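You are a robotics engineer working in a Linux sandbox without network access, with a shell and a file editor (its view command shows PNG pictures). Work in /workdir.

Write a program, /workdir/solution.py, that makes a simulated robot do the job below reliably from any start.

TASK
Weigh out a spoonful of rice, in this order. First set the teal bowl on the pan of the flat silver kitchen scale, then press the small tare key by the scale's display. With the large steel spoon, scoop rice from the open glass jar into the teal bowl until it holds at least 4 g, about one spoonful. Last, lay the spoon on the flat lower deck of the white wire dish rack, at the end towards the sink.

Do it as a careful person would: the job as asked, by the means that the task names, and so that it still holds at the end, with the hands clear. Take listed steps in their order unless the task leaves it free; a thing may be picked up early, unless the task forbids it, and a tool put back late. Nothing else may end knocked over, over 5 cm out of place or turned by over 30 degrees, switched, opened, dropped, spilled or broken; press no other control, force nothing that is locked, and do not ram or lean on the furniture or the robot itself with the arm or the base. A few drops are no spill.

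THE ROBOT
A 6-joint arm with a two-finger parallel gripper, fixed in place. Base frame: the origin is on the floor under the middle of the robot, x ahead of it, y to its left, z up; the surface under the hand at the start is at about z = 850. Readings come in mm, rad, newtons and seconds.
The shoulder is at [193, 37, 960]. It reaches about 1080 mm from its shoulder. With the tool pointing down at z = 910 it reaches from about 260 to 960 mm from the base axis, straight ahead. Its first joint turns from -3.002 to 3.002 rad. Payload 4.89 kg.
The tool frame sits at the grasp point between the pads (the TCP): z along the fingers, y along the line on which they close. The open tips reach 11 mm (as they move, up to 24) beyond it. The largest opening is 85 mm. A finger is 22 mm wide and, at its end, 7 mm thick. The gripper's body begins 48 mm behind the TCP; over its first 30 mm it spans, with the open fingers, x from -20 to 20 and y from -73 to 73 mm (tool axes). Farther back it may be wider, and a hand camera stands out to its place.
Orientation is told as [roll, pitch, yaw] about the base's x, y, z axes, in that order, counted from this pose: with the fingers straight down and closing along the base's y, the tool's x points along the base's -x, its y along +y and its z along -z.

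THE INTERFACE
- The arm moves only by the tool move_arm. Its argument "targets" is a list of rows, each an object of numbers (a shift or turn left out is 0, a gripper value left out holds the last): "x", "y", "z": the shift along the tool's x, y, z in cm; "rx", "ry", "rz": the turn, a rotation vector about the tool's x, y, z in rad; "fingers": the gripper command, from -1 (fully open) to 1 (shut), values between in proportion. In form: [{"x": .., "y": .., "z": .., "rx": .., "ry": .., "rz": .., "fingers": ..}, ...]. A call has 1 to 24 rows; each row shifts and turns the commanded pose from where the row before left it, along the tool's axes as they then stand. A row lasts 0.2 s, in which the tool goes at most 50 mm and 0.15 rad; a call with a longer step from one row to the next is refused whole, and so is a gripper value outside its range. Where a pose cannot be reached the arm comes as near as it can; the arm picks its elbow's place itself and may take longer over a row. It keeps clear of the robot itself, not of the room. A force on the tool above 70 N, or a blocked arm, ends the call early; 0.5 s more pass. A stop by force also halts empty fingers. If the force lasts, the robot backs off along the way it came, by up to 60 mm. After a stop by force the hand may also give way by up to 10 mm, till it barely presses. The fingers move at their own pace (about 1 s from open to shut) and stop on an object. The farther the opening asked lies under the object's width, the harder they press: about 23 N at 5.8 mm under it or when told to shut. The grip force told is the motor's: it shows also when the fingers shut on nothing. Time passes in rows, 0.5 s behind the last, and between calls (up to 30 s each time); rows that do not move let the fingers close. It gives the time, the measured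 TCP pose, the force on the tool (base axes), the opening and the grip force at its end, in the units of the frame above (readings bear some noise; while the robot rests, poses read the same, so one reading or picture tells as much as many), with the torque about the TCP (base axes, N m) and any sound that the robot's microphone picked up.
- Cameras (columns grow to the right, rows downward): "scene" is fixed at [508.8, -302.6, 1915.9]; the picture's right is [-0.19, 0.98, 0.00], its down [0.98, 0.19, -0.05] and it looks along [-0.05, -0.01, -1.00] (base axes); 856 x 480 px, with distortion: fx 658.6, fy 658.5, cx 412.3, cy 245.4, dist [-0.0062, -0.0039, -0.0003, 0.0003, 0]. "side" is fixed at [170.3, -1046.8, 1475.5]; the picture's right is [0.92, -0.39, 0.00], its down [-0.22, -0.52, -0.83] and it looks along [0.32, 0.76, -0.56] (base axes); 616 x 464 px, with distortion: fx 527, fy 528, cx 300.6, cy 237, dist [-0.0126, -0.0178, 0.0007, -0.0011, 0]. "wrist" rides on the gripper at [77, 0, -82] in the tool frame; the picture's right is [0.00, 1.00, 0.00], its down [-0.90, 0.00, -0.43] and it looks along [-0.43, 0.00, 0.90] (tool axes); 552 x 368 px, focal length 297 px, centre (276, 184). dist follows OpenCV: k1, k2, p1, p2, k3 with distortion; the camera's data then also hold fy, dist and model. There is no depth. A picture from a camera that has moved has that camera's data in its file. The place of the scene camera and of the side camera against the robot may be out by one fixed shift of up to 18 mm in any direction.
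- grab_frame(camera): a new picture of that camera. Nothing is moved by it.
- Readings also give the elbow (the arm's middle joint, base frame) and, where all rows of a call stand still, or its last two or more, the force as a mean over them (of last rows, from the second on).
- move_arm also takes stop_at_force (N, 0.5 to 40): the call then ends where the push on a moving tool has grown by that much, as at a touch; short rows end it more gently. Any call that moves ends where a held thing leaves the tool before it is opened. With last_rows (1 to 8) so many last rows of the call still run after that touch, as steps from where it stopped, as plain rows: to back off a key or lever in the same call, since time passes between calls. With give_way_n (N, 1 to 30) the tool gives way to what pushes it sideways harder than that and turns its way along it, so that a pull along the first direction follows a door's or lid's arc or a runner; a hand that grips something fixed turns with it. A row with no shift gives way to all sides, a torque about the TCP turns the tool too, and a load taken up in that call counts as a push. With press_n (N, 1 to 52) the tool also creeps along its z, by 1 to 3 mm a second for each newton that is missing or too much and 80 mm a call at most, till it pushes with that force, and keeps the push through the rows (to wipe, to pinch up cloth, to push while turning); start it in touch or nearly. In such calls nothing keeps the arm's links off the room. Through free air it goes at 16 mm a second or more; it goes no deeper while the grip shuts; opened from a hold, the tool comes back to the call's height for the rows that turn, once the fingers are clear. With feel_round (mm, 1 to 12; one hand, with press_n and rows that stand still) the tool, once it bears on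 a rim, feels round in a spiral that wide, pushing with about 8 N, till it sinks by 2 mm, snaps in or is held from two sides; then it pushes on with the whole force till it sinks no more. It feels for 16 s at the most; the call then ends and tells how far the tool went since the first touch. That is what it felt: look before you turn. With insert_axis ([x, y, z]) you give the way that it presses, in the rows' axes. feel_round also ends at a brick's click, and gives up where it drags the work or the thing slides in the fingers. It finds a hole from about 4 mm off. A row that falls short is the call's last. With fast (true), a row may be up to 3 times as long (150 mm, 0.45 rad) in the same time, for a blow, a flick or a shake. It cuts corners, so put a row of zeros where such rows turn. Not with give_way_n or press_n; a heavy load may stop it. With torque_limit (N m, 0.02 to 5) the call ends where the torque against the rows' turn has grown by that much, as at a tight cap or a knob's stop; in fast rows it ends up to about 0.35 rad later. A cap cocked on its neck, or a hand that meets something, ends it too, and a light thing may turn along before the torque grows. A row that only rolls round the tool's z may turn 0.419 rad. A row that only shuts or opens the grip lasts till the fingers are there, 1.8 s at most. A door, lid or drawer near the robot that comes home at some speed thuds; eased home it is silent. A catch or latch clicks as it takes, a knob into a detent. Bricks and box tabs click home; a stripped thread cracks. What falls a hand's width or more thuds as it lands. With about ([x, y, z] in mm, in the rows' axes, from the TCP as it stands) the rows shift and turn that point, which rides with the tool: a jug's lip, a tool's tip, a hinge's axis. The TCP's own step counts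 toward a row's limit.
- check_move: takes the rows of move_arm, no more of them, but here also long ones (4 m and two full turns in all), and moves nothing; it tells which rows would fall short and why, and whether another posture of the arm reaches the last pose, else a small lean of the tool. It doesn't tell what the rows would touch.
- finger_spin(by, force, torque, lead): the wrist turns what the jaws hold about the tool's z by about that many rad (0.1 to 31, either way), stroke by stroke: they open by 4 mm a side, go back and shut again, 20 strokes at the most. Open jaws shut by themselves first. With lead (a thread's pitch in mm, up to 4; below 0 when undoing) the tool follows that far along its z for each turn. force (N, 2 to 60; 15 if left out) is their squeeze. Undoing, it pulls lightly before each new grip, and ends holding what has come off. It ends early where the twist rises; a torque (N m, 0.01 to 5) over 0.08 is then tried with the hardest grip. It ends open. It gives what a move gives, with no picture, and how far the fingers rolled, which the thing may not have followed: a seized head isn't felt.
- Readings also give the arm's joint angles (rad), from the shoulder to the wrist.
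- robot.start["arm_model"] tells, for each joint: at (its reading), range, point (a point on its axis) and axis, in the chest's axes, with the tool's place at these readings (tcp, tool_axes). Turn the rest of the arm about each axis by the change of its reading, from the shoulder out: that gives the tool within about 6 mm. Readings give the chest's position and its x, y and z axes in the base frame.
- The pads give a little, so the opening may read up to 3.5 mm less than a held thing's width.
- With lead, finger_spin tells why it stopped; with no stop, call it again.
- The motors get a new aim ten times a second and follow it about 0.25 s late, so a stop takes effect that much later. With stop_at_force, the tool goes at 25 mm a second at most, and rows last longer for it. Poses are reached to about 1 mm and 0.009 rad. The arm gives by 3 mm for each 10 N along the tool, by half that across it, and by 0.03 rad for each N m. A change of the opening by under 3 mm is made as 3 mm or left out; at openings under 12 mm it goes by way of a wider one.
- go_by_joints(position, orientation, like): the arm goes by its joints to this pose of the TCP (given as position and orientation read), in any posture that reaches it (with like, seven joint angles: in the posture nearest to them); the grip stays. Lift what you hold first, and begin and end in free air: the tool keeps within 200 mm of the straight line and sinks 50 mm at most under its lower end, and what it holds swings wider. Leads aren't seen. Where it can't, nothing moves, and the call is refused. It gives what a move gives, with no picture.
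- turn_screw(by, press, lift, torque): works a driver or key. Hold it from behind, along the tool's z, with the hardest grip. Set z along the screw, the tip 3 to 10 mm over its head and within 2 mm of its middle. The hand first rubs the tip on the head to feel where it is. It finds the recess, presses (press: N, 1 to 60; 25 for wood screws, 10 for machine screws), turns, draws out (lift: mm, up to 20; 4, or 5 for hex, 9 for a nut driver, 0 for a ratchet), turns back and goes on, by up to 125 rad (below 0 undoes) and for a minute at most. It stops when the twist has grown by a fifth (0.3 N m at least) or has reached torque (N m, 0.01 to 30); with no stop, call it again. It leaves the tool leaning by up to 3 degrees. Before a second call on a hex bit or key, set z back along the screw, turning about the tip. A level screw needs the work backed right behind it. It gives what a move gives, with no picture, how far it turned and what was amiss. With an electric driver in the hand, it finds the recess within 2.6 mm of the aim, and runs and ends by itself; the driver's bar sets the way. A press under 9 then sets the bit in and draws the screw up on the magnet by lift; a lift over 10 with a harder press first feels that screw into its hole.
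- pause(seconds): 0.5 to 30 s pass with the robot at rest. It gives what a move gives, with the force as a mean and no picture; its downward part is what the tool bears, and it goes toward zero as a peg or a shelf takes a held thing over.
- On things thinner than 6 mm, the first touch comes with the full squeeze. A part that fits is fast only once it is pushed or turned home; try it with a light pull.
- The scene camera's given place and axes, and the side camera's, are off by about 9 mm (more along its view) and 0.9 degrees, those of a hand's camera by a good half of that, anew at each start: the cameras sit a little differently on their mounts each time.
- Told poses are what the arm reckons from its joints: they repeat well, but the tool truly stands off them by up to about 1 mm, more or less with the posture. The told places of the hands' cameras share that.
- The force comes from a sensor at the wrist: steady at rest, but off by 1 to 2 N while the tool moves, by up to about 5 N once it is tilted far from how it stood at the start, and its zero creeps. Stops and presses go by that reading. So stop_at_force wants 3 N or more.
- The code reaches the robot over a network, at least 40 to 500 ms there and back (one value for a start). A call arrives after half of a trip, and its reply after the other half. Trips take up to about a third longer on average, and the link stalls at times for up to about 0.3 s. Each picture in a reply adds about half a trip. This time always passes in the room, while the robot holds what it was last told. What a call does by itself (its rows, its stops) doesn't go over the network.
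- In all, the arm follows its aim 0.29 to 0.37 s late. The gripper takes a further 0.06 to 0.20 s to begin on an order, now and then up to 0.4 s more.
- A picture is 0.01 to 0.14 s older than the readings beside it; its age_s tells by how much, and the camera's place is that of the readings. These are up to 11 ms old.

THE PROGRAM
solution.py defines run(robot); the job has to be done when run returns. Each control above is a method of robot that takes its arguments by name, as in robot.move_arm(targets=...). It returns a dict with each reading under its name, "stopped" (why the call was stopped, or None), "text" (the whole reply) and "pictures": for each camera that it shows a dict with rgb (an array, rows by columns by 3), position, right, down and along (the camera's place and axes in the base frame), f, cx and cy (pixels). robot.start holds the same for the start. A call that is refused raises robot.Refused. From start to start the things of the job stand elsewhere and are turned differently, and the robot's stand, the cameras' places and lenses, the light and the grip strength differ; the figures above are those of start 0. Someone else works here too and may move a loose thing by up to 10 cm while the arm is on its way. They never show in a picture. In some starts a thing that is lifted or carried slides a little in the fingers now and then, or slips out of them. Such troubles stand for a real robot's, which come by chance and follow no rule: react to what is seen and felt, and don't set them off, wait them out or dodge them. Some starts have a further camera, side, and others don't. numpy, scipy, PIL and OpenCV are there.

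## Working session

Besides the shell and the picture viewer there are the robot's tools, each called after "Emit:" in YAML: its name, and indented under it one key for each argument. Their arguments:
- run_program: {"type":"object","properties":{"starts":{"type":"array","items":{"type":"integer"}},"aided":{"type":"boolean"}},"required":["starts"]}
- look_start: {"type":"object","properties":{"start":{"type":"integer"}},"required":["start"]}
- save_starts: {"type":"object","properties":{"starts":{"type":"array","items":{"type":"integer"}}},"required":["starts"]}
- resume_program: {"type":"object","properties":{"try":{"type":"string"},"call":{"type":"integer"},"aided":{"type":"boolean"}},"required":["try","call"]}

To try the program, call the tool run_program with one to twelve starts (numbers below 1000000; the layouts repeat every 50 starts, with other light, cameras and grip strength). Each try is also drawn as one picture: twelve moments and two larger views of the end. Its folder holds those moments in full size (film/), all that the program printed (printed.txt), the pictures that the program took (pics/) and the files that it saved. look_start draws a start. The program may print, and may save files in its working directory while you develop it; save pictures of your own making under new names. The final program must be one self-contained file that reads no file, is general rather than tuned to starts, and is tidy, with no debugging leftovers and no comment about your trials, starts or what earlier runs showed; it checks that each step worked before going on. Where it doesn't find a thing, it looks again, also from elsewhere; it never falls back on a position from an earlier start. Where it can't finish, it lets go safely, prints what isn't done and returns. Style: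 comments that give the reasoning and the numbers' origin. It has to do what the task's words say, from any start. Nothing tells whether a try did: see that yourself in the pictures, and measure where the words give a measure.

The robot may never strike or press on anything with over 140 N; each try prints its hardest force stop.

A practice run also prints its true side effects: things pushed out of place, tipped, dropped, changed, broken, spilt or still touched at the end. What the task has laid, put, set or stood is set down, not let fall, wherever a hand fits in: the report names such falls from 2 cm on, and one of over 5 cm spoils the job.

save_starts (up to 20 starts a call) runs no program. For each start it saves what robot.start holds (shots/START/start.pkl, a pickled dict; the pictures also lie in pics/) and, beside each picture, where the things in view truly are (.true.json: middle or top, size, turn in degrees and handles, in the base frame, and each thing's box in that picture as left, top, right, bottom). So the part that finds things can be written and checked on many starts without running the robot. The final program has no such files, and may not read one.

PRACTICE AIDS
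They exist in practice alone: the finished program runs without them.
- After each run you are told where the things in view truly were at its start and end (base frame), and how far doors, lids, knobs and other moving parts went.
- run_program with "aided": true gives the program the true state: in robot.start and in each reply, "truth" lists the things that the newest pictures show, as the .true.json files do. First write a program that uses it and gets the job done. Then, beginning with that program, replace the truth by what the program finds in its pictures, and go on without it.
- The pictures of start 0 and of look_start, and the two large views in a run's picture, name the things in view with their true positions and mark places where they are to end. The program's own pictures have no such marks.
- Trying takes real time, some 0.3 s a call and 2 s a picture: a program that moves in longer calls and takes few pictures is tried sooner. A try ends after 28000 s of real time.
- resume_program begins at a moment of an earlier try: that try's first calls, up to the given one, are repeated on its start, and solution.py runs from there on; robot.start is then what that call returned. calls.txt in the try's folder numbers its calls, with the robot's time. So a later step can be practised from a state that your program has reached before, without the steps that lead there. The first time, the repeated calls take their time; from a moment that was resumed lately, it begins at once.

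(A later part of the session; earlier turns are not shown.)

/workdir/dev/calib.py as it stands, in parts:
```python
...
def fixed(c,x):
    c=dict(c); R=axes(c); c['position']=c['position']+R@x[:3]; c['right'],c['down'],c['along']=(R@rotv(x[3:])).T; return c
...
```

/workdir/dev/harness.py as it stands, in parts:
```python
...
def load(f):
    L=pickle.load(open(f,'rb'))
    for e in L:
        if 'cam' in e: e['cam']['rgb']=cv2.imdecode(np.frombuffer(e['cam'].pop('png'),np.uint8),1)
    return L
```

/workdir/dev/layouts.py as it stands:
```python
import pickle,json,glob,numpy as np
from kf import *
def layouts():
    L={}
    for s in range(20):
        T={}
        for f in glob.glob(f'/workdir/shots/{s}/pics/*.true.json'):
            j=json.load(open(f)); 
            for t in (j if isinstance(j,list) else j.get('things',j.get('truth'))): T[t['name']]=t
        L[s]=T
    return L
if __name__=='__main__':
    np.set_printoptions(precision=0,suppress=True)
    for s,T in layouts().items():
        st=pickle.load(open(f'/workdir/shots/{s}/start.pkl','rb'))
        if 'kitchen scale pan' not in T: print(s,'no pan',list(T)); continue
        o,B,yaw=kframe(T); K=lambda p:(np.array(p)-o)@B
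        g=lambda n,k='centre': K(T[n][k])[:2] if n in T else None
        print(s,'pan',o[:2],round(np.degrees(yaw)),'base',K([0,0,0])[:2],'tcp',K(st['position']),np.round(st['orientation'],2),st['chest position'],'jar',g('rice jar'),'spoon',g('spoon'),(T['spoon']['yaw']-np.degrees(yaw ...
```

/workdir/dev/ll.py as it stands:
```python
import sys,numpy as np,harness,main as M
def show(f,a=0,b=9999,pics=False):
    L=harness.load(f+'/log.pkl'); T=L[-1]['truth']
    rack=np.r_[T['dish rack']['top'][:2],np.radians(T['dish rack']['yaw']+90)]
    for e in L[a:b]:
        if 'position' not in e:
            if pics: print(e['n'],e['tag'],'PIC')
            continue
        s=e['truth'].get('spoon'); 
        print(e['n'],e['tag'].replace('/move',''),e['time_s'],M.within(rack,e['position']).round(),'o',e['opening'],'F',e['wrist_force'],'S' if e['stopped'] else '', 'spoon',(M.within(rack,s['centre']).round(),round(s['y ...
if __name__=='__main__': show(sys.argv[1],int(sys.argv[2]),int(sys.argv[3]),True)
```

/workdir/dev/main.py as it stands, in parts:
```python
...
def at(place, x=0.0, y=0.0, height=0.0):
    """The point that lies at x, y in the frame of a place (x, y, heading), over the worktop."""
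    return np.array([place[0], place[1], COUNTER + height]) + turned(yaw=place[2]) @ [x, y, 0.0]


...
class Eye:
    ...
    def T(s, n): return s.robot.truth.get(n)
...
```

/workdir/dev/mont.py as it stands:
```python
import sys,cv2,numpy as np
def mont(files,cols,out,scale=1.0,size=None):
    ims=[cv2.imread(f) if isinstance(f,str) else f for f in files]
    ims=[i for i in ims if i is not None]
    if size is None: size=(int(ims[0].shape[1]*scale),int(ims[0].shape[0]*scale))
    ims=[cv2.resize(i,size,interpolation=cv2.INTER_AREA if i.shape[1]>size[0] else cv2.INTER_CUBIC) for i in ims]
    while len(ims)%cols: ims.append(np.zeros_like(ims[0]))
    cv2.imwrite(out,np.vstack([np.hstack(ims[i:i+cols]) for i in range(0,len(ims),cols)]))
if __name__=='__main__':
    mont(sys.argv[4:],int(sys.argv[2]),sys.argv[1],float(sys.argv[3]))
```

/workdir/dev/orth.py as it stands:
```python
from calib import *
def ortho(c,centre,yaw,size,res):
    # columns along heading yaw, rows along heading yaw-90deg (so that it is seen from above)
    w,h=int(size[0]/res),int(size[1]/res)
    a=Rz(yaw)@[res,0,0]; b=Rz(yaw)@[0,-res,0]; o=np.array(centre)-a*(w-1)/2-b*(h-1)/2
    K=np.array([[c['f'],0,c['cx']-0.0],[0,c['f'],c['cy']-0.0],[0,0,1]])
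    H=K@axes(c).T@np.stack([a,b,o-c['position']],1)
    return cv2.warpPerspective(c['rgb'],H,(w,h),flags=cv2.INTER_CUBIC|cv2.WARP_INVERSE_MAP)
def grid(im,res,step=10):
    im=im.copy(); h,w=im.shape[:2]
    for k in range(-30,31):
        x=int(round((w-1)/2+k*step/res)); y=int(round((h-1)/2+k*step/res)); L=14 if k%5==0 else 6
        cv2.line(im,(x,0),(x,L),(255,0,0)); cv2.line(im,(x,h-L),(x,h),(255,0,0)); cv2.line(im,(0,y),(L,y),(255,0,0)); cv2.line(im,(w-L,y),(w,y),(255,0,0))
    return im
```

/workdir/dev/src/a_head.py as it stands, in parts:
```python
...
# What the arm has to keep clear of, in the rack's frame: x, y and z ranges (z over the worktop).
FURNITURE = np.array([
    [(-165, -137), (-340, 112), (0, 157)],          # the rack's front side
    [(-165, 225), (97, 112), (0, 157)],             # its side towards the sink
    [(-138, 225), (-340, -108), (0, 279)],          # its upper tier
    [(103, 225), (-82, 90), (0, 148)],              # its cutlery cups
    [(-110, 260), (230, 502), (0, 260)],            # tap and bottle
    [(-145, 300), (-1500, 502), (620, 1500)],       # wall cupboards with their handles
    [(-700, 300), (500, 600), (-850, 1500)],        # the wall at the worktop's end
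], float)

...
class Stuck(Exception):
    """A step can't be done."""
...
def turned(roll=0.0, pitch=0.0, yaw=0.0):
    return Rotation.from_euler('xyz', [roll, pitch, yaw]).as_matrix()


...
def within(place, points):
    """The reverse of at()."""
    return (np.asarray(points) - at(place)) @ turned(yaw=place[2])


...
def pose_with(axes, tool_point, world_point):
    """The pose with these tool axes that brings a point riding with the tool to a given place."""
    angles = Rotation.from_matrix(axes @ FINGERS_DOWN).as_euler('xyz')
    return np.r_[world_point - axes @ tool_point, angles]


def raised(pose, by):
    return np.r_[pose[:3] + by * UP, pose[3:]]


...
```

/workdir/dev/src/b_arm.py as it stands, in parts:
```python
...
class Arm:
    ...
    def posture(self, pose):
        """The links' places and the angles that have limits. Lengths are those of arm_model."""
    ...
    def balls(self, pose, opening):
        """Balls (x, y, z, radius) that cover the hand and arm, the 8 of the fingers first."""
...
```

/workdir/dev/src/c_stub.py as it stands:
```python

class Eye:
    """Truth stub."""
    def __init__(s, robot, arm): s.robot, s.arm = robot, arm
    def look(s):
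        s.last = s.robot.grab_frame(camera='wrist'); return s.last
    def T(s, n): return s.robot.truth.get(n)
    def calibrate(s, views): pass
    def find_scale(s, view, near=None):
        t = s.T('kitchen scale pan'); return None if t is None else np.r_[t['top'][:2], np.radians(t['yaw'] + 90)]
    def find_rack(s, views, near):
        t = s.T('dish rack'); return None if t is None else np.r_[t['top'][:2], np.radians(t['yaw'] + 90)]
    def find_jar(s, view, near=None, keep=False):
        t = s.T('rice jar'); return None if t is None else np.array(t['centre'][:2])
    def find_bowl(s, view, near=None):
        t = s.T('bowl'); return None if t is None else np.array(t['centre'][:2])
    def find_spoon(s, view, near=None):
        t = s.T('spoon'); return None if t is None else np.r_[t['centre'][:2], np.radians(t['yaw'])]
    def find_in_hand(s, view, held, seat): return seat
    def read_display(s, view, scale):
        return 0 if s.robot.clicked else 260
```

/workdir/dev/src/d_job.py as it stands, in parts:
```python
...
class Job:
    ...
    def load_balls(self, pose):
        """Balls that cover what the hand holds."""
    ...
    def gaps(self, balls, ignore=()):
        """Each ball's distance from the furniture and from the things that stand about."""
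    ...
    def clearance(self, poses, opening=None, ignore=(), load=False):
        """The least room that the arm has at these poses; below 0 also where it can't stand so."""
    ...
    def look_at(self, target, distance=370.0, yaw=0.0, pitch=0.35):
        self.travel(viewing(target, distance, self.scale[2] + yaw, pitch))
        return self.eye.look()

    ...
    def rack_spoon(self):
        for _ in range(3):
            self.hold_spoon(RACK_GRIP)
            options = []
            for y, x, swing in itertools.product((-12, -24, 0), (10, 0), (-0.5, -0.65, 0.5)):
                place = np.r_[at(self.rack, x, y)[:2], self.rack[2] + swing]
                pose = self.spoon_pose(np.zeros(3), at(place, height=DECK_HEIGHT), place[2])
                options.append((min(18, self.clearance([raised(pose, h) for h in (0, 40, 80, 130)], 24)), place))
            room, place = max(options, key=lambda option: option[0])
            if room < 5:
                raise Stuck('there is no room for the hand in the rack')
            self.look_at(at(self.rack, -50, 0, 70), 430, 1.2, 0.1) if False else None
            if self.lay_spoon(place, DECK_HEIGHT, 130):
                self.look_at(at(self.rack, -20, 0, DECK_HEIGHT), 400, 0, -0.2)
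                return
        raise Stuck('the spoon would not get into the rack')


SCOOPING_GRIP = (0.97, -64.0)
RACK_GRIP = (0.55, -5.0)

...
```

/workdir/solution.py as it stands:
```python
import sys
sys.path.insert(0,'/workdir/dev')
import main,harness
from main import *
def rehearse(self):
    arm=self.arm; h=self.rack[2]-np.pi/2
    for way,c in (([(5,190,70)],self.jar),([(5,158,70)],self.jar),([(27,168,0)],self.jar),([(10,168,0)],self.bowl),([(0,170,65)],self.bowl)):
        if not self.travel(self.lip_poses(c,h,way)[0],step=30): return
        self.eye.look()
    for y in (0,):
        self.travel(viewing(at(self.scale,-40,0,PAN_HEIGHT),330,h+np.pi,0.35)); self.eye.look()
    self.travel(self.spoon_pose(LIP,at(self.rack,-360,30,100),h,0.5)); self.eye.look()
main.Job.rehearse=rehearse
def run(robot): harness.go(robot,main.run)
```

View /workdir/dev/m1.png

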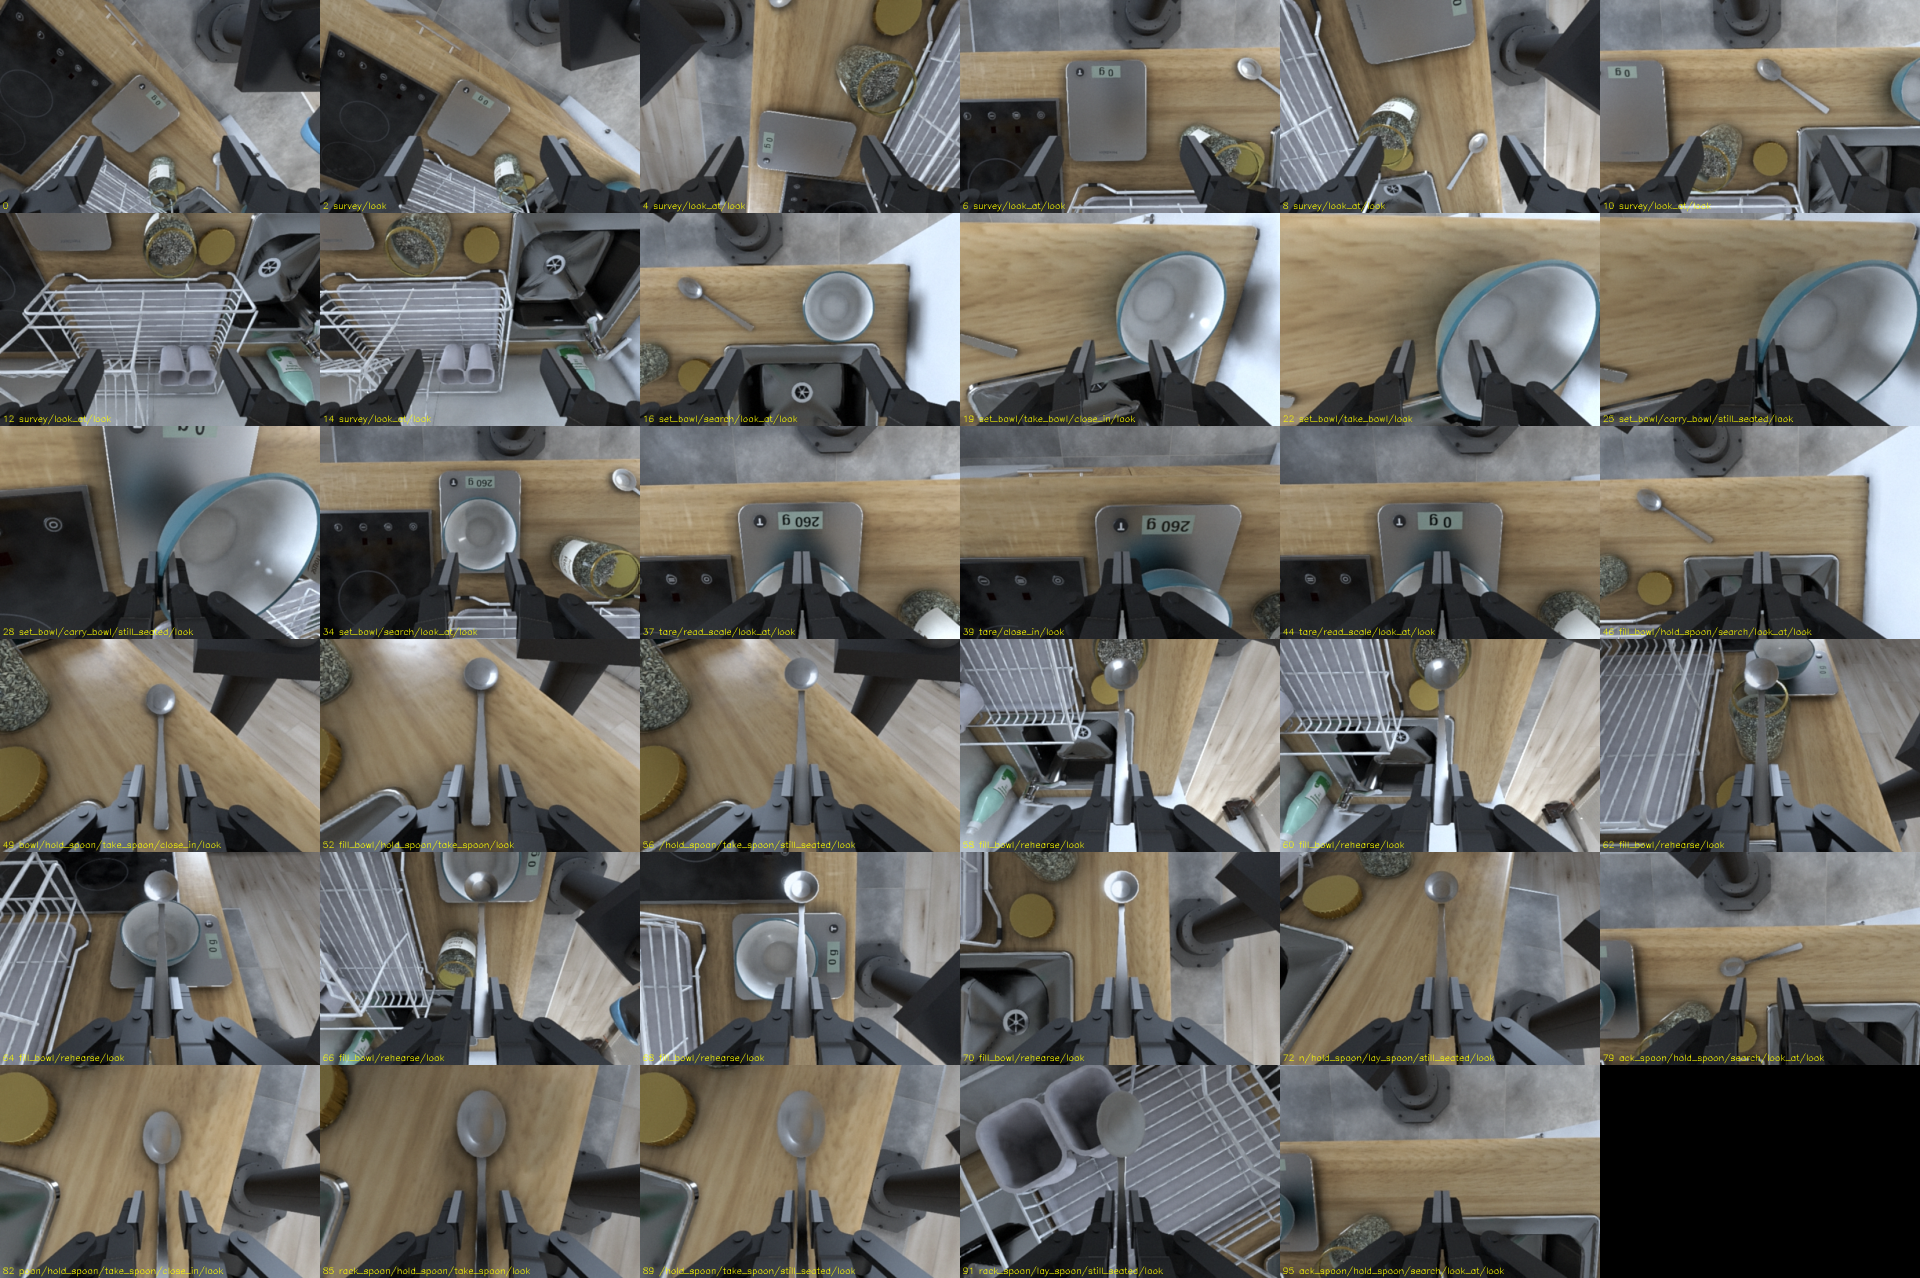

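```bash
cd /workdir/dev && cat > rk.py <<'EOF'
from orth import *
import harness,main as M
L=harness.load('../runs/013_start1/log.pkl'); T=L[-1]['truth']
cams=[e['cam'] for e in L if 'cam' in e and e['tag'].startswith('survey/look_at')]
x=calibrate(cams)
rack=np.r_[T['dish rack']['top'][:2],np.radians(T['dish rack']['yaw']+90)]
print(M.within(rack,T['dish rack body']['centre']),T['dish rack body'])
ims=[]
for z in (52,150,273):
  row=[]
  for c in (cams[4],cams[5]):
    row.append(grid(ortho(fixed(c,x),M.at(rack,0,-100,z),rack[2]-np.pi/2,(560,420),0.7),0.7))
  ims.append(np.hstack(row))
cv2.imwrite('m1.png',np.vstack(ims)[:,:,::-1])
EOF
python3 rk.py
```

```text
1735 835 692 [-0.1  1.3 -7.7] [-0.13 -0.28  0.4 ] sd [0.31 0.39 0.24] [0.05 0.05 0.02] z hist [ 92  18  31  32  91 171  73  40  69  72]
[  30.74998155 -100.35157515  138.        ] {'name': 'dish rack', 'centre': [556.0, -702.0, 988.0], 'size': [437.0, 349.0, 275.0], 'yaw': -138.0, 'tilt': 0, 'foot_top_z': [850.0, 1126.0]}
```

View /workdir/dev/m1.png

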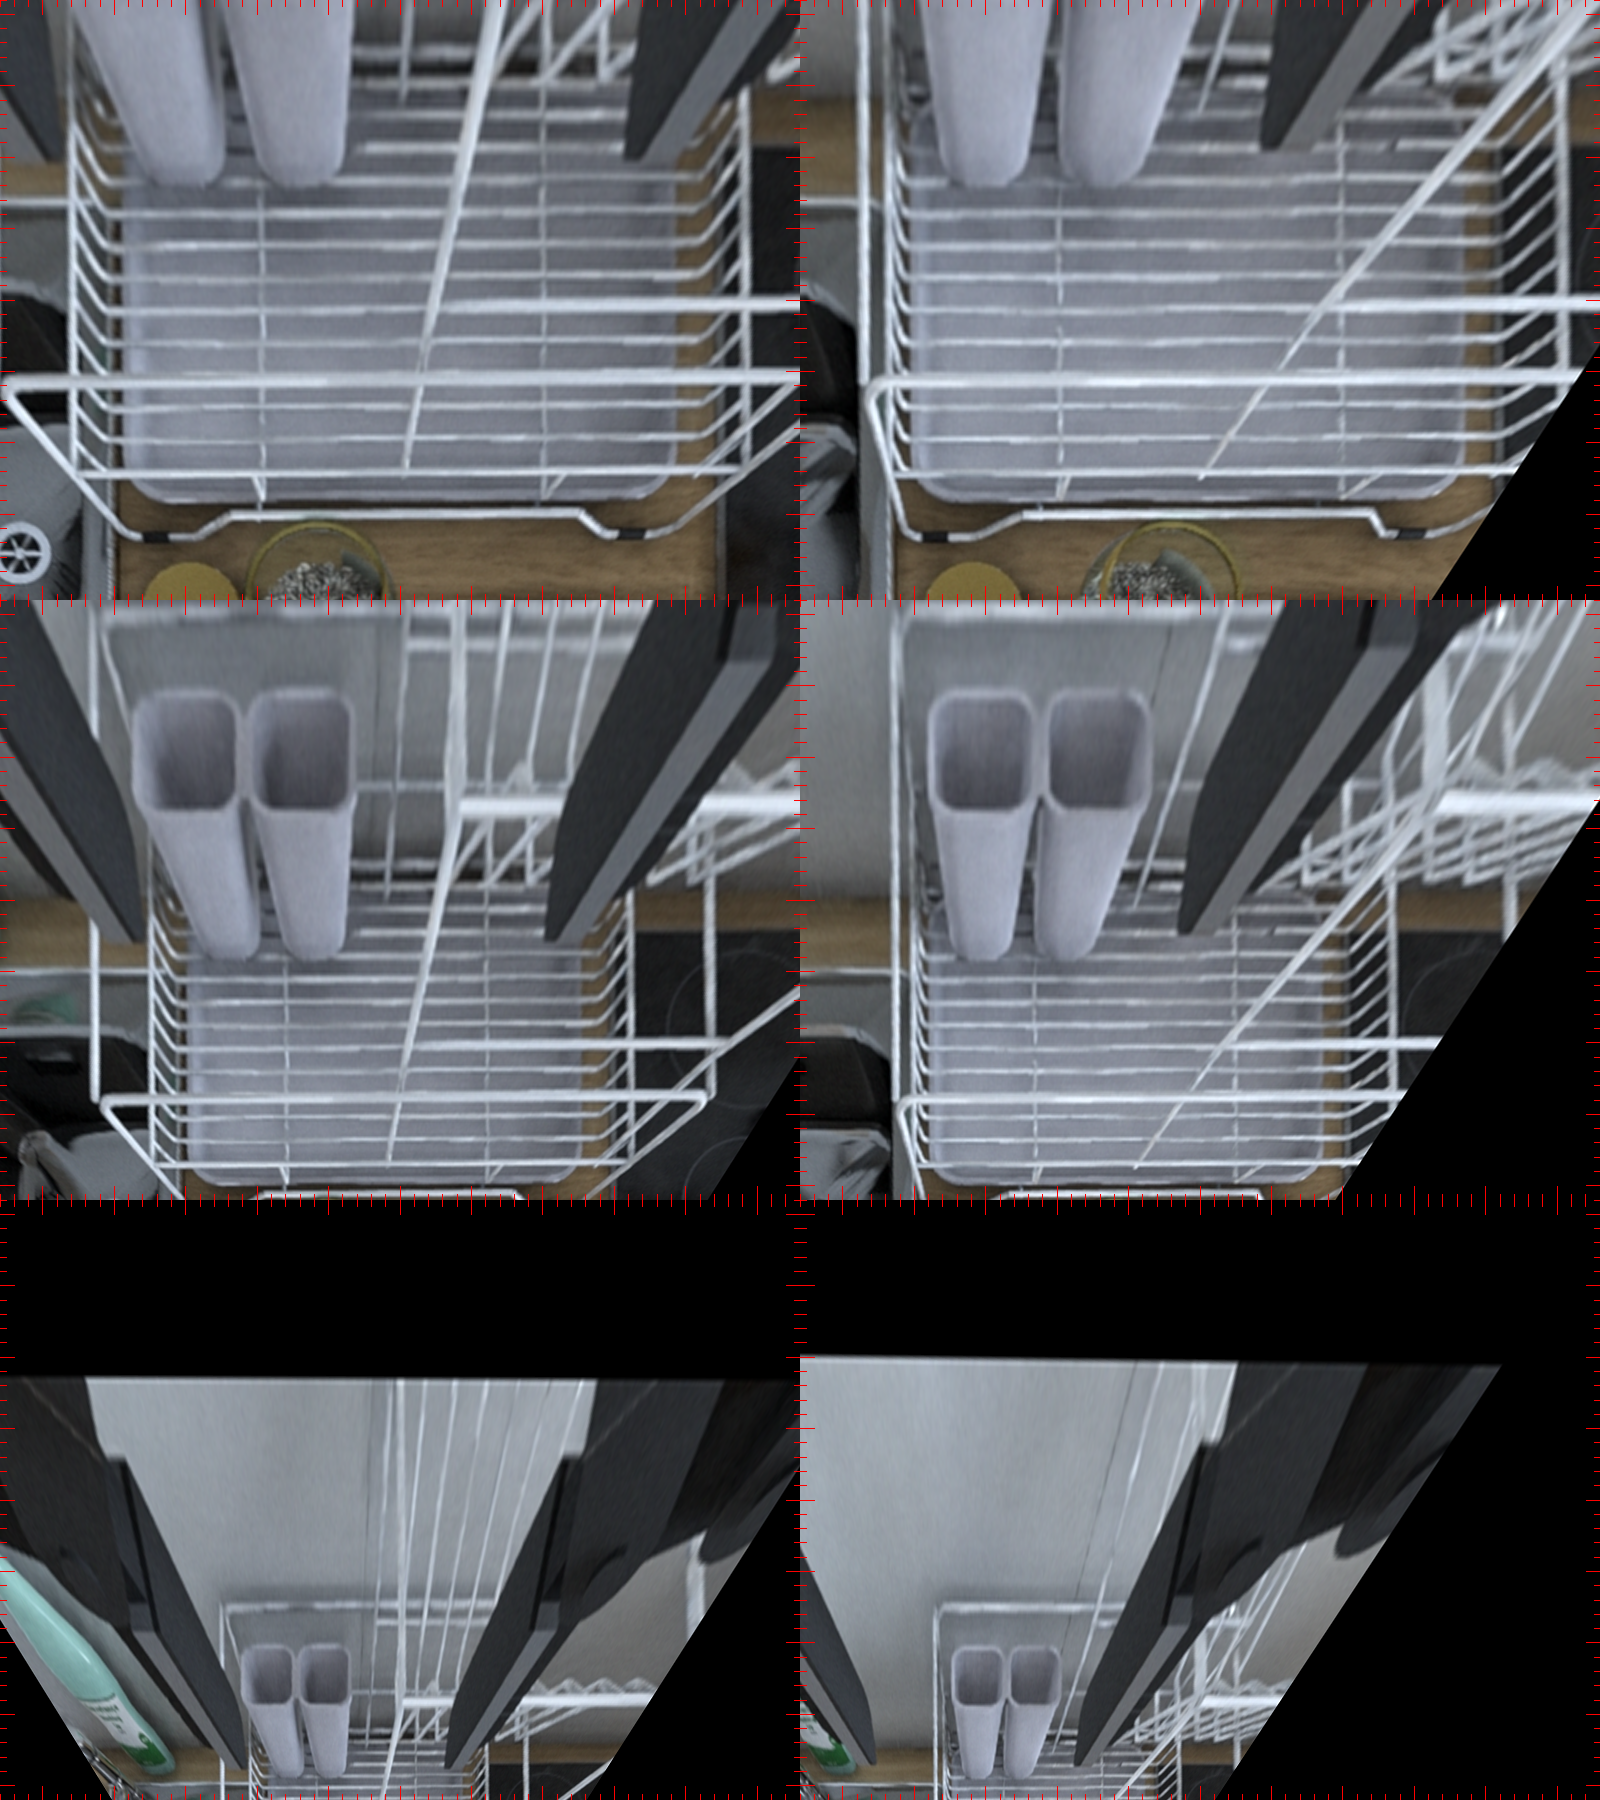

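```bash
cd /workdir/dev && python3 - <<'EOF'
import re
s=open('src/a_head.py').read()
a=s.index("FURNITURE = np.array(["); b=s.index("], float)")
s=s[:a]+'''FURNITURE = np.array([
    [(-152, -135), (-322, 118), (0, 154)],          # the rack's front side
    [(-152, 205), (106, 118), (0, 154)],            # its side towards the sink
    [(-144, 205), (-322, -99), (0, 277)],           # its upper tier
    [(66, 205), (-70, 92), (0, 147)],               # its cutlery cups
    [(-110, 260), (230, 502), (0, 260)],            # tap and bottle
    [(-145, 300), (-1500, 502), (620, 1500)],       # wall cupboards with their handles
    [(-700, 300), (500, 600), (-850, 1500)],        # the wall at the worktop's end
'''+s[b:]
open('src/a_head.py','w').write(s)
EOF
cd src && cat a_head.py b_arm.py c_stub.py d_job.py > ../main.py && cd .. && cat > rackopt3.py <<'EOF'
import numpy as np,pickle,main as M
from layouts import layouts
from scipy.optimize import differential_evolution
L=layouts()
class R: start=pickle.load(open('/workdir/shots/0/start.pkl','rb'))
job=M.Job(R)
racks=[np.r_[L[s]['dish rack']['top'][:2],np.radians(L[s]['dish rack']['yaw']+90)] for s in (0,4,8,5)]
def ev(x,show=False):
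    head,grip,lean,roll,cx,cy=x; w=1e9
    axes=M.turned(pitch=-lean)@np.diag([1.,-1,-1]); job.seat=(M.HEEL-grip*axes[:,0],axes); job.held='spoon'
    for rack in racks:
        job.rack=rack
        o,A=job.seat
        pose=M.pose_with(M.turned(roll,0,rack[2]+head)@A.T,o,M.at(rack,cx,cy,51))
        for h in (0,50,100):
            p=M.raised(pose,h); b=np.vstack([job.arm.balls(p,22),job.load_balls(p)]); g=job.gaps(b)
            w=min(w,g.min()-(0 if job.arm.posture(p)[1] else 50))
            if show and h==0: print('  ',g.argmin(),np.sort(g)[:4].round(),np.argsort(g)[:4],round(job.arm.posture(p)[0]-p[5],2))
    return -w
if __name__=='__main__':
  for name,bd in [('neg',[(-1.1,-0.3),(-64,20),(0,0.9),(0,1e-6),(-55,20),(-50,50)]),('neg roll',[(-1.1,-0.3),(-64,20),(0,0.9),(-0.3,0.3),(-55,20),(-50,50)]),('pos',[(0.3,1.1),(-64,20),(0,0.9),(0,1e-6),(-55,20),(-50,50)]),
                ('away',[(-2.8,-2.0),(-64,20),(-0.7,0.9),(0,1e-6),(-55,20),(-50,50)]),('away2',[(2.0,2.8),(-64,20),(-0.7,0.9),(0,1e-6),(-55,20),(-50,50)])]:
    r=differential_evolution(ev,bd,maxiter=25,popsize=8,seed=1,polish=False); print(name,r.x.round(2),r.fun); ev(r.x,True)
EOF
time python3 rackopt3.py
```

```text
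neg [ -0.79   8.9    0.51   0.   -23.69  -6.69] -15.830349379797568
   35 [16. 16. 18. 24.] [35 32 69 34] 0.06
   35 [16. 16. 18. 21.] [35 32 69 46] 0.07
   35 [16. 16. 18. 24.] [35 32 69 34] 0.06
   35 [16. 16. 18. 19.] [35 32 69 46] 0.07
neg roll [ -0.85  19.09   0.46   0.14 -21.23   4.95] -18.639079661454005
   69 [19. 20. 23. 28.] [69 35 32 61] 0.08
   69 [19. 20. 22. 23.] [69 35 46 32] 0.08
   69 [19. 20. 23. 28.] [69 35 32 61] 0.07
   69 [19. 19. 20. 23.] [69 46 35 32] 0.08
pos [  0.61  19.17   0.41   0.   -32.51  16.54] -17.078820517770723
   32 [17. 17. 23. 24.] [32 69 61 33] -6.33
   32 [17. 17. 20. 21.] [32 69 44 43] -6.33
   32 [17. 17. 23. 24.] [32 69 61 33] -6.33
   32 [17. 17. 18. 18.] [32 69 44 43] -6.33
away [ -2.48 -56.9   -0.55   0.   -28.68  26.9 ] -18.133945886194
   61 [18. 18. 18. 18.] [61 24 26 25] -0.08
   61 [18. 18. 18. 18.] [61 24 26 25] -0.08
   61 [18. 18. 18. 18.] [61 24 26 25] -0.08
   61 [18. 18. 18. 18.] [61 24 26 25] -0.08
away2 [  2.35 -55.68  -0.65   0.   -29.62  -7.89] -20.593403265809272
   24 [21. 21. 21. 21.] [24 25 26 27] 0.11
   24 [21. 21. 21. 21.] [24 25 26 27] 0.11
   24 [21. 21. 21. 21.] [24 25 26 27] 0.1
   24 [21. 21. 21. 21.] [24 25 26 27] 0.11
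real	0m47.273s
user	0m47.399s
sys	0m0.032s
```

```bash
cd /workdir/dev/src && python3 - <<'EOF'
s=open('d_job.py').read()
s=s.replace("RACK_GRIP = (0.55, -5.0)","RACK_GRIP = (0.5, 8.0)")
s=s.replace("itertools.product((-12, -24, 0), (10, 0), (-0.5, -0.65, 0.5))","itertools.product((-7, 5, -19), (-24, -30, -18), (-0.8, -0.65, 0.6))")
s=s.replace("options.append((min(18, self.clearance([raised(pose, h) for h in (0, 40, 80, 130)], 24)), place))","options.append((self.clearance([raised(pose, h) for h in (0, 40, 80, 130)], 24, load=True), place))")
s=s.replace("            self.look_at(at(self.rack, -50, 0, 70), 430, 1.2, 0.1) if False else None\n","")
s=s.replace("        raise Stuck('the spoon would not get into the rack')","            if self.eye.T('spoon')['centre'][2] > 890: break\n        raise Stuck('the spoon would not get into the rack')")
open('d_job.py','w').write(s)
EOF
cat a_head.py b_arm.py c_stub.py d_job.py > ../main.py
```

```text
(no output)
```

Emit:
run_program:
  starts: [2,3,4,5]
  aided: true

```text
start 2: the program ran to its end; ended at 194 s after 109 calls; force stops 0; side effects: none; picture: runs/014_start2/film.png
truly, at the start (base frame, mm): bowl middle [642.0, -41.0, 880.0], turned -151.0 degrees; kitchen scale pan top [311.0, -533.0, 868.0], turned -130.0 degrees; kitchen scale tare button middle [196.0, -508.0, 869.0], slid to -0.0 (shut 0.0, open 2.0); spoon middle [475.0, -230.0, 853.0], turned 168.0 degrees; rice jar middle [460.0, -456.0, 924.0], turned -38.0 degrees; dish rack top [697.0, -535.0, 901.0], turned -130.0 degrees; lid middle [582.0, -356.0, 858.0], turned 140.0 degrees
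truly, at the end (base frame, mm): bowl middle [313.0, -533.0, 898.0], turned -144.0 degrees; kitchen scale pan top [311.0, -533.0, 868.0], turned -130.0 degrees; kitchen scale tare button middle [196.0, -508.0, 869.0], slid to -0.0 (shut 0.0, open 2.0); spoon middle [674.0, -531.0, 905.0], turned -79.0 degrees; rice jar middle [460.0, -456.0, 924.0], turned -38.0 degrees; dish rack top [697.0, -535.0, 901.0], turned -130.0 degrees; cutlery cup middle [792.0, -600.0, 948.0], turned -130.0 degrees; dish rack middle [655.0, -631.0, 988.0], turned -130.0 degrees; drip tray middle [655.0, -631.0, 869.0], turned -130.0 degrees; lid middle [582.0, -356.0, 858.0], turned 140.0 degrees; kitchen scale middle [297.0, -521.0, 859.0], turned -130.0 degrees; tap spout middle [977.0, -268.0, 902.0], turned to 0.0 degrees (shut -28.0, open 28.0); washing-up liquid middle [1073.0, -369.0, 963.0], turned -130.0 degrees
truly, parts that move: kitchen scale tare button slides from 0 (shut) to 2 (open) mm: -0 at the start, -0 to 2 on the way, -0 at the end; hob power key slides from 0 (shut) to 2 (open) mm: -0 at the start, -0 to -0 on the way, -0 at the end; back ring key slides from 0 (shut) to 2 (open) mm: -0 at the start, -0 to -0 on the way, -0 at the end; front ring key slides from 0 (shut) to 2 (open) mm: -0 at the start, -0 to -0 on the way, -0 at the end; hob minus key slides from 0 (shut) to 2 (open) mm: -0 at the start, -0 to -0 on the way, -0 at the end; tap spout turns from -28 (shut) to 28 (open) degrees: 0 at the start, 0 to 0 on the way, 0 at the end; left sink cupboard door turns from 0 (shut) to 88 (open) degrees: 0 at the start, 0 to 0 on the way, 0 at the end; right sink cupboard door turns from 0 (shut) to 100 (open) degrees: 0 at the start, 0 to 0 on the way, 0 at the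 end
HEARD thud rack_spoon/lay_spoon/travel/move 109
STOP 109 rack_spoon/lay_spoon/travel/move stopped in row 21: the held thing left the tool; the commanded pose is now the measured one
Not done: laying the spoon in the rack (the spoon would not get into the rack).
calls 110 pics 38 t 194.3 real 335

start 3: the program ran to its end; ended at 159 s after 103 calls; force stops 0; side effects: none; picture: runs/014_start3/film.png
truly, at the start (base frame, mm): bowl middle [730.0, -63.0, 880.0], turned 76.0 degrees; kitchen scale pan top [340.0, -555.0, 868.0], turned -131.0 degrees; kitchen scale tare button middle [226.0, -528.0, 869.0], slid to -0.0 (shut 0.0, open 2.0); spoon middle [487.0, -260.0, 853.0], turned 39.0 degrees; rice jar middle [508.0, -422.0, 924.0], turned 46.0 degrees; dish rack top [726.0, -564.0, 901.0], turned -131.0 degrees; kitchen scale middle [327.0, -544.0, 859.0], turned -131.0 degrees; hob power key middle [233.0, -659.0, 856.0], slid to -0.0 (shut 0.0, open 2.0); back ring key middle [197.0, -700.0, 856.0], slid to -0.0 (shut 0.0, open 2.0)
truly, at the end (base frame, mm): bowl middle [340.0, -556.0, 898.0], turned 76.0 degrees; kitchen scale pan top [340.0, -555.0, 868.0], turned -131.0 degrees; kitchen scale tare button middle [226.0, -528.0, 869.0], slid to -0.0 (shut 0.0, open 2.0); spoon middle [703.0, -552.0, 905.0], turned -87.0 degrees; rice jar middle [508.0, -422.0, 924.0], turned 46.0 degrees; dish rack top [726.0, -564.0, 901.0], turned -131.0 degrees; lid middle [614.0, -384.0, 858.0], turned 139.0 degrees; dish rack middle [682.0, -659.0, 988.0], turned -131.0 degrees; cutlery cup middle [820.0, -632.0, 948.0], turned -131.0 degrees; drip tray middle [682.0, -659.0, 869.0], turned -131.0 degrees; kitchen scale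 middle [327.0, -544.0, 859.0], turned -131.0 degrees
truly, parts that move: kitchen scale tare button slides from 0 (shut) to 2 (open) mm: -0 at the start, -0 to 2 on the way, -0 at the end; hob power key slides from 0 (shut) to 2 (open) mm: -0 at the start, -0 to -0 on the way, -0 at the end; back ring key slides from 0 (shut) to 2 (open) mm: -0 at the start, -0 to -0 on the way, -0 at the end; front ring key slides from 0 (shut) to 2 (open) mm: -0 at the start, -0 to -0 on the way, -0 at the end; hob minus key slides from 0 (shut) to 2 (open) mm: -0 at the start, -0 to -0 on the way, -0 at the end; tap spout turns from -28 (shut) to 28 (open) degrees: 0 at the start, 0 to 0 on the way, 0 at the end; kitchen tap turns from 0 (shut) to 28 (open) degrees: -0 at the start, -0 to -0 on the way, -0 at the end; hob plus key slides from 0 (shut) to 2 (open) mm: -0 at the start, -0 to -0 on the way, -0 at the end
Done.
calls 104 pics 37 t None real 279

start 4: the program ran to its end; ended at 154 s after 90 calls; force stops 0; side effects: spoon was dropped, not set down; spoon was let fall 16 cm into its place; picture: runs/014_start4/film.png
truly, at the start (base frame, mm): bowl middle [591.0, -130.0, 880.0], turned -118.0 degrees; kitchen scale pan top [218.0, -536.0, 868.0], turned -140.0 degrees; kitchen scale tare button middle [109.0, -491.0, 869.0], slid to -0.0 (shut 0.0, open 2.0); spoon middle [431.0, -229.0, 853.0], turned -140.0 degrees; rice jar middle [321.0, -369.0, 924.0], turned 175.0 degrees; dish rack top [597.0, -603.0, 901.0], turned -140.0 degrees; hob power key middle [96.0, -622.0, 856.0], slid to -0.0 (shut 0.0, open 2.0); back ring key middle [54.0, -657.0, 856.0], slid to -0.0 (shut 0.0, open 2.0); kitchen scale middle [206.0, -522.0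, 859.0], turned -140.0 degrees; front ring key middle [12.0, -692.0, 856.0], slid to -0.0 (shut 0.0, open 2.0); hob minus key middle [-30.0, -727.0, 856.0], slid to -0.0 (shut 0.0, open 2.0); hob plus key middle [-72.0, -763.0, 856.0], slid to -0.0 (shut 0.0, open 2.0)
truly, at the end (base frame, mm): bowl middle [219.0, -536.0, 898.0], turned -120.0 degrees; kitchen scale pan top [218.0, -536.0, 868.0], turned -140.0 degrees; kitchen scale tare button middle [109.0, -491.0, 869.0], slid to -0.0 (shut 0.0, open 2.0); spoon middle [587.0, -558.0, 904.0], turned -105.0 degrees; rice jar middle [321.0, -369.0, 924.0], turned 175.0 degrees; dish rack top [597.0, -603.0, 901.0], turned -140.0 degrees; cutlery cup middle [680.0, -684.0, 948.0], turned -140.0 degrees; dish rack middle [540.0, -690.0, 988.0], turned -140.0 degrees; drip tray middle [540.0, -690.0, 869.0], turned -140.0 degrees; lid middle [514.0, -408.0, 858.0], turned 130.0 degrees; kitchen scale middle [206.0, -522.0, 859.0], turned -140.0 degrees; tap spout middle [919.0, -388.0, 902.0], turned to 0.0 degrees (shut -28.0, open 28.0)
truly, parts that move: kitchen scale tare button slides from 0 (shut) to 2 (open) mm: -0 at the start, -0 to 1.6 on the way, -0 at the end; hob power key slides from 0 (shut) to 2 (open) mm: -0 at the start, -0 to -0 on the way, -0 at the end; back ring key slides from 0 (shut) to 2 (open) mm: -0 at the start, -0 to -0 on the way, -0 at the end; front ring key slides from 0 (shut) to 2 (open) mm: -0 at the start, -0 to -0 on the way, -0 at the end; hob minus key slides from 0 (shut) to 2 (open) mm: -0 at the start, -0 to -0 on the way, -0 at the end; hob plus key slides from 0 (shut) to 2 (open) mm: -0 at the start, -0 to -0 on the way, -0 at the end; tap spout turns from -28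 (shut) to 28 (open) degrees: 0 at the start, 0 to 0 on the way, 0 at the end
HEARD thud rack_spoon/lay_spoon/travel/move 90
STOP 90 rack_spoon/lay_spoon/travel/move stopped in row 20: the held thing left the tool; the commanded pose is now the measured one
Not done: laying the spoon in the rack (the spoon would not get into the rack).
calls 91 pics 33 t 154.2 real 266

start 5: the program ran to its end; ended at 137 s after 90 calls; force stops 0; side effects: spoon was dropped, not set down; spoon doesn't lie flat; spoon was let fall 11 cm into its place; picture: runs/014_start5/film.png
truly, at the start (base frame, mm): bowl middle [704.0, -119.0, 880.0], turned -123.0 degrees; kitchen scale pan top [264.0, -576.0, 868.0], turned -140.0 degrees; kitchen scale tare button middle [155.0, -532.0, 869.0], slid to -0.0 (shut 0.0, open 2.0); spoon middle [477.0, -270.0, 853.0], turned -140.0 degrees; rice jar middle [440.0, -485.0, 924.0], turned -162.0 degrees; dish rack top [643.0, -643.0, 901.0], turned -140.0 degrees; lid middle [560.0, -448.0, 858.0], turned 130.0 degrees
truly, at the end (base frame, mm): bowl middle [263.0, -576.0, 898.0], turned -126.0 degrees; kitchen scale pan top [264.0, -576.0, 868.0], turned -140.0 degrees; kitchen scale tare button middle [155.0, -532.0, 869.0], slid to -0.0 (shut 0.0, open 2.0); spoon middle [614.0, -533.0, 956.0], turned -115.0 degrees; rice jar middle [440.0, -485.0, 924.0], turned -162.0 degrees; dish rack top [643.0, -643.0, 901.0], turned -140.0 degrees; dish rack middle [586.0, -730.0, 988.0], turned -140.0 degrees; cutlery cup middle [726.0, -724.0, 948.0], turned -140.0 degrees; lid middle [560.0, -448.0, 858.0], turned 130.0 degrees; drip tray middle [586.0, -730.0, 869.0], turned -140.0 degrees; kitchen scale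 middle [252.0, -562.0, 859.0], turned -140.0 degrees; tap spout middle [965.0, -428.0, 902.0], turned to 0.0 degrees (shut -28.0, open 28.0)
truly, parts that move: kitchen scale tare button slides from 0 (shut) to 2 (open) mm: -0 at the start, -0 to 2 on the way, -0 at the end; hob power key slides from 0 (shut) to 2 (open) mm: -0 at the start, -0 to -0 on the way, -0 at the end; back ring key slides from 0 (shut) to 2 (open) mm: -0 at the start, -0 to -0 on the way, -0 at the end; front ring key slides from 0 (shut) to 2 (open) mm: -0 at the start, -0 to -0 on the way, -0 at the end; hob minus key slides from 0 (shut) to 2 (open) mm: -0 at the start, -0 to -0 on the way, -0 at the end; tap spout turns from -28 (shut) to 28 (open) degrees: 0 at the start, 0 to 0 on the way, 0 at the end
STOP 90 rack_spoon/lay_spoon/travel/move stopped in row 18: the held thing left the tool; the commanded pose is now the measured one
Not done: laying the spoon in the rack (the spoon would not get into the rack).
calls 91 pics 33 t 137.4 real 239
```

```bash
cd /workdir/dev && for s in 2 3 4 5; do echo == $s; python3 ll.py ../runs/014_start$s 0 999 | grep rack_spoon | tail -14 | grep -v PIC| cut -c11-; done; python3 - <<'EOF'
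import harness,cv2,numpy as np
from mont import mont
ims=[]
for s in (2,3,4,5):
    L=harness.load(f'../runs/014_start{s}/log.pkl')
    E=[e for e in L if 'cam' in e and e['tag'].startswith('rack_spoon/hold_spoon/take_spoon')]
    ims+=[e['cam']['rgb'][:,:,::-1] for e in E[-2:]]
mont(ims,4,'m1.png',0.85)
EOF
```

```text
== 2
oon/hold_spoon/lay_spoon 167.5 [-403.  184.   63.] o 23.5 F [-2.3, -0.5, -1.6]  spoon (array([-379.,  109.,    3.]), -73, 0)
oon/hold_spoon/search/look_at/travel 172.1 [-372.  109.  275.] o 23.5 F [0.4, -0.1, 0.0]  spoon (array([-379.,  109.,    3.]), -73, 0)
oon/hold_spoon/take_spoon/open_to 173.8 [-372.  110.  275.] o 26.9 F [0.3, 0.2, -0.2]  spoon (array([-379.,  109.,    3.]), -73, 0)
poon/hold_spoon/take_spoon/close_in/travel 178.1 [-376.  102.   67.] o 26.9 F [-1.0, -0.2, -0.3]  spoon (array([-379.,  109.,    3.]), -73, 0)
poon/hold_spoon/take_spoon 180.4 [-377.  103.   36.] o 26.9 F [-0.9, -0.3, -0.3]  spoon (array([-379.,  109.,    3.]), -73, 0)
poon/hold_spoon/take_spoon/touch 183.3 [-377.  104.   26.] o 26.9 F [-1.4, -0.6, 0.2] S spoon (array([-379.,  109.,    3.]), -73, 0)
poon/hold_spoon/take_spoon 184.9 [-377.  104.   26.] o 26.9 F [-1.3, 0.0, -0.1]  spoon (array([-379.,  109.,    3.]), -73, 0)
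poon/hold_spoon/take_spoon/shut/open_to 186.7 [-377.  104.   26.] o 12.0 F [-0.6, -0.4, 1.5]  spoon (array([-378.,  110.,    3.]), -73, 0)
poon/hold_spoon/take_spoon 188.5 [-377.  104.   66.] o 12.0 F [-1.3, -0.2, -1.2]  spoon (array([-378.,  110.,   43.]), -73, 0)
poon/lay_spoon/travel 194.3 [-21. -12. 209.] o 0.0 F [-1.1, -0.1, 0.2] S spoon (array([-20., -12.,  55.]), -39, 0)
== 3
oon/hold_spoon/take_spoon 135.8 [-378.  103.   26.] o 26.7 F [-0.8, 0.1, 1.0]  spoon (array([-380.,  110.,    3.]), -73, 0)
oon/hold_spoon/take_spoon/shut/open_to 137.1 [-378.  103.   27.] o 12.0 F [-0.4, -0.5, 1.6]  spoon (array([-379.,  110.,    3.]), -73, 0)
oon/hold_spoon/take_spoon 138.6 [-378.  103.   67.] o 12.0 F [-0.7, -0.3, -0.6]  spoon (array([-381.,  110.,   43.]), -73, 0)
oon/lay_spoon/travel 143.9 [-20. -12. 207.] o 12.0 F [-0.2, 0.1, 0.6]  spoon (array([-25.,  -7., 184.]), -46, 1)
oon/lay_spoon 146.8 [-20. -11.  88.] o 12.0 F [-0.5, -0.2, 0.1]  spoon (array([-25.,  -6.,  64.]), -46, 0)
oon/lay_spoon/touch 149.2 [-20. -11.  78.] o 12.0 F [-0.5, -0.5, 1.6] S spoon (array([-25.,  -6.,  55.]), -46, 0)
oon/lay_spoon 150.1 [-20. -11.  78.] o 12.0 F [-0.8, 0.1, 1.6]  spoon (array([-25.,  -6.,  55.]), -46, 0)
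poon/lay_spoon/open_to 151.4 [-20. -11.  78.] o 24.0 F [-0.6, -0.1, 1.2]  spoon (array([-25.,  -6.,  55.]), -46, 0)
poon/lay_spoon 154.0 [-21. -11. 208.] o 24.0 F [-0.1, -0.6, 0.4]  spoon (array([-25.,  -6.,  55.]), -46, 0)
poon/look_at/travel 158.9 [-168.    1.  306.] o 24.0 F [0.3, -0.2, 0.8]  spoon (array([-25.,  -6.,  55.]), -46, 0)
== 4
oon/hold_spoon/lay_spoon 128.4 [-403.  184.   63.] o 23.7 F [-3.2, 3.4, 0.1]  spoon (array([-380.,  109.,    3.]), -73, 0)
oon/hold_spoon/search/look_at/travel 132.9 [-371.  109.  275.] o 23.7 F [-0.9, -0.2, -0.6]  spoon (array([-380.,  109.,    3.]), -73, 0)
oon/hold_spoon/take_spoon/open_to 135.1 [-371.  109.  274.] o 26.9 F [-0.8, -0.4, -0.6]  spoon (array([-380.,  109.,    3.]), -73, 0)
oon/hold_spoon/take_spoon/close_in/travel 139.4 [-377.  102.   67.] o 26.9 F [-1.3, 1.0, 0.1]  spoon (array([-380.,  109.,    3.]), -73, 0)
oon/hold_spoon/take_spoon 141.3 [-378.  103.   36.] o 26.9 F [-1.6, 1.6, 0.4]  spoon (array([-380.,  109.,    3.]), -73, 0)
oon/hold_spoon/take_spoon/touch 144.0 [-378.  103.   27.] o 26.9 F [-1.4, 0.9, 0.8] S spoon (array([-380.,  109.,    3.]), -73, 0)
oon/hold_spoon/take_spoon 145.6 [-378.  103.   27.] o 26.9 F [-1.2, 1.2, 0.2]  spoon (array([-380.,  109.,    3.]), -73, 0)
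oon/hold_spoon/take_spoon/shut/open_to 147.3 [-378.  103.   27.] o 12.2 F [-1.8, 1.4, 0.5]  spoon (array([-380.,  109.,    3.]), -73, 0)
oon/hold_spoon/take_spoon 149.0 [-378.  103.   67.] o 12.2 F [-1.5, 1.5, -1.0]  spoon (array([-381.,  109.,   43.]), -73, 0)
oon/lay_spoon/travel 154.2 [-21. -11. 237.] o 0.0 F [-1.5, 1.1, 0.2] S spoon (array([-41.,  21.,  54.]), -55, 179)
== 5
oon/hold_spoon/lay_spoon 114.6 [-403.  184.   64.] o 24.0 F [-0.7, -0.2, -0.8]  spoon (array([-380.,  110.,    3.]), -73, 0)
oon/hold_spoon/search/look_at/travel 118.9 [-371.  111.  275.] o 24.0 F [-0.9, -1.0, -1.5]  spoon (array([-380.,  110.,    3.]), -73, 0)
oon/hold_spoon/take_spoon/open_to 120.7 [-372.  110.  275.] o 26.8 F [-0.8, -1.0, -1.0]  spoon (array([-380.,  110.,    3.]), -73, 0)
oon/hold_spoon/take_spoon/close_in/travel 124.8 [-379.  105.   66.] o 26.8 F [-0.8, 0.0, -1.0]  spoon (array([-380.,  110.,    3.]), -73, 0)
oon/hold_spoon/take_spoon 126.2 [-378.  104.   37.] o 26.8 F [-0.6, 0.8, -0.5]  spoon (array([-380.,  110.,    3.]), -73, 0)
oon/hold_spoon/take_spoon/touch 128.6 [-378.  105.   27.] o 26.8 F [-0.6, 0.1, -0.6] S spoon (array([-380.,  110.,    3.]), -73, 0)
oon/hold_spoon/take_spoon 129.8 [-378.  105.   27.] o 26.8 F [-0.9, 0.0, -1.0]  spoon (array([-380.,  110.,    3.]), -73, 0)
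oon/hold_spoon/take_spoon/shut/open_to 131.3 [-378.  105.   27.] o 12.0 F [-0.6, -0.3, 0.4]  spoon (array([-379.,  110.,    3.]), -73, 0)
oon/hold_spoon/take_spoon 132.9 [-379.  104.   67.] o 12.0 F [-0.6, 0.0, -2.5]  spoon (array([-380.,  110.,   44.]), -73, 0)
oon/lay_spoon/travel 137.4 [-75.   7. 240.] o 0.0 F [-0.9, 0.9, -0.5] S spoon (array([-103.,   48.,  106.]), -65, 37)
```

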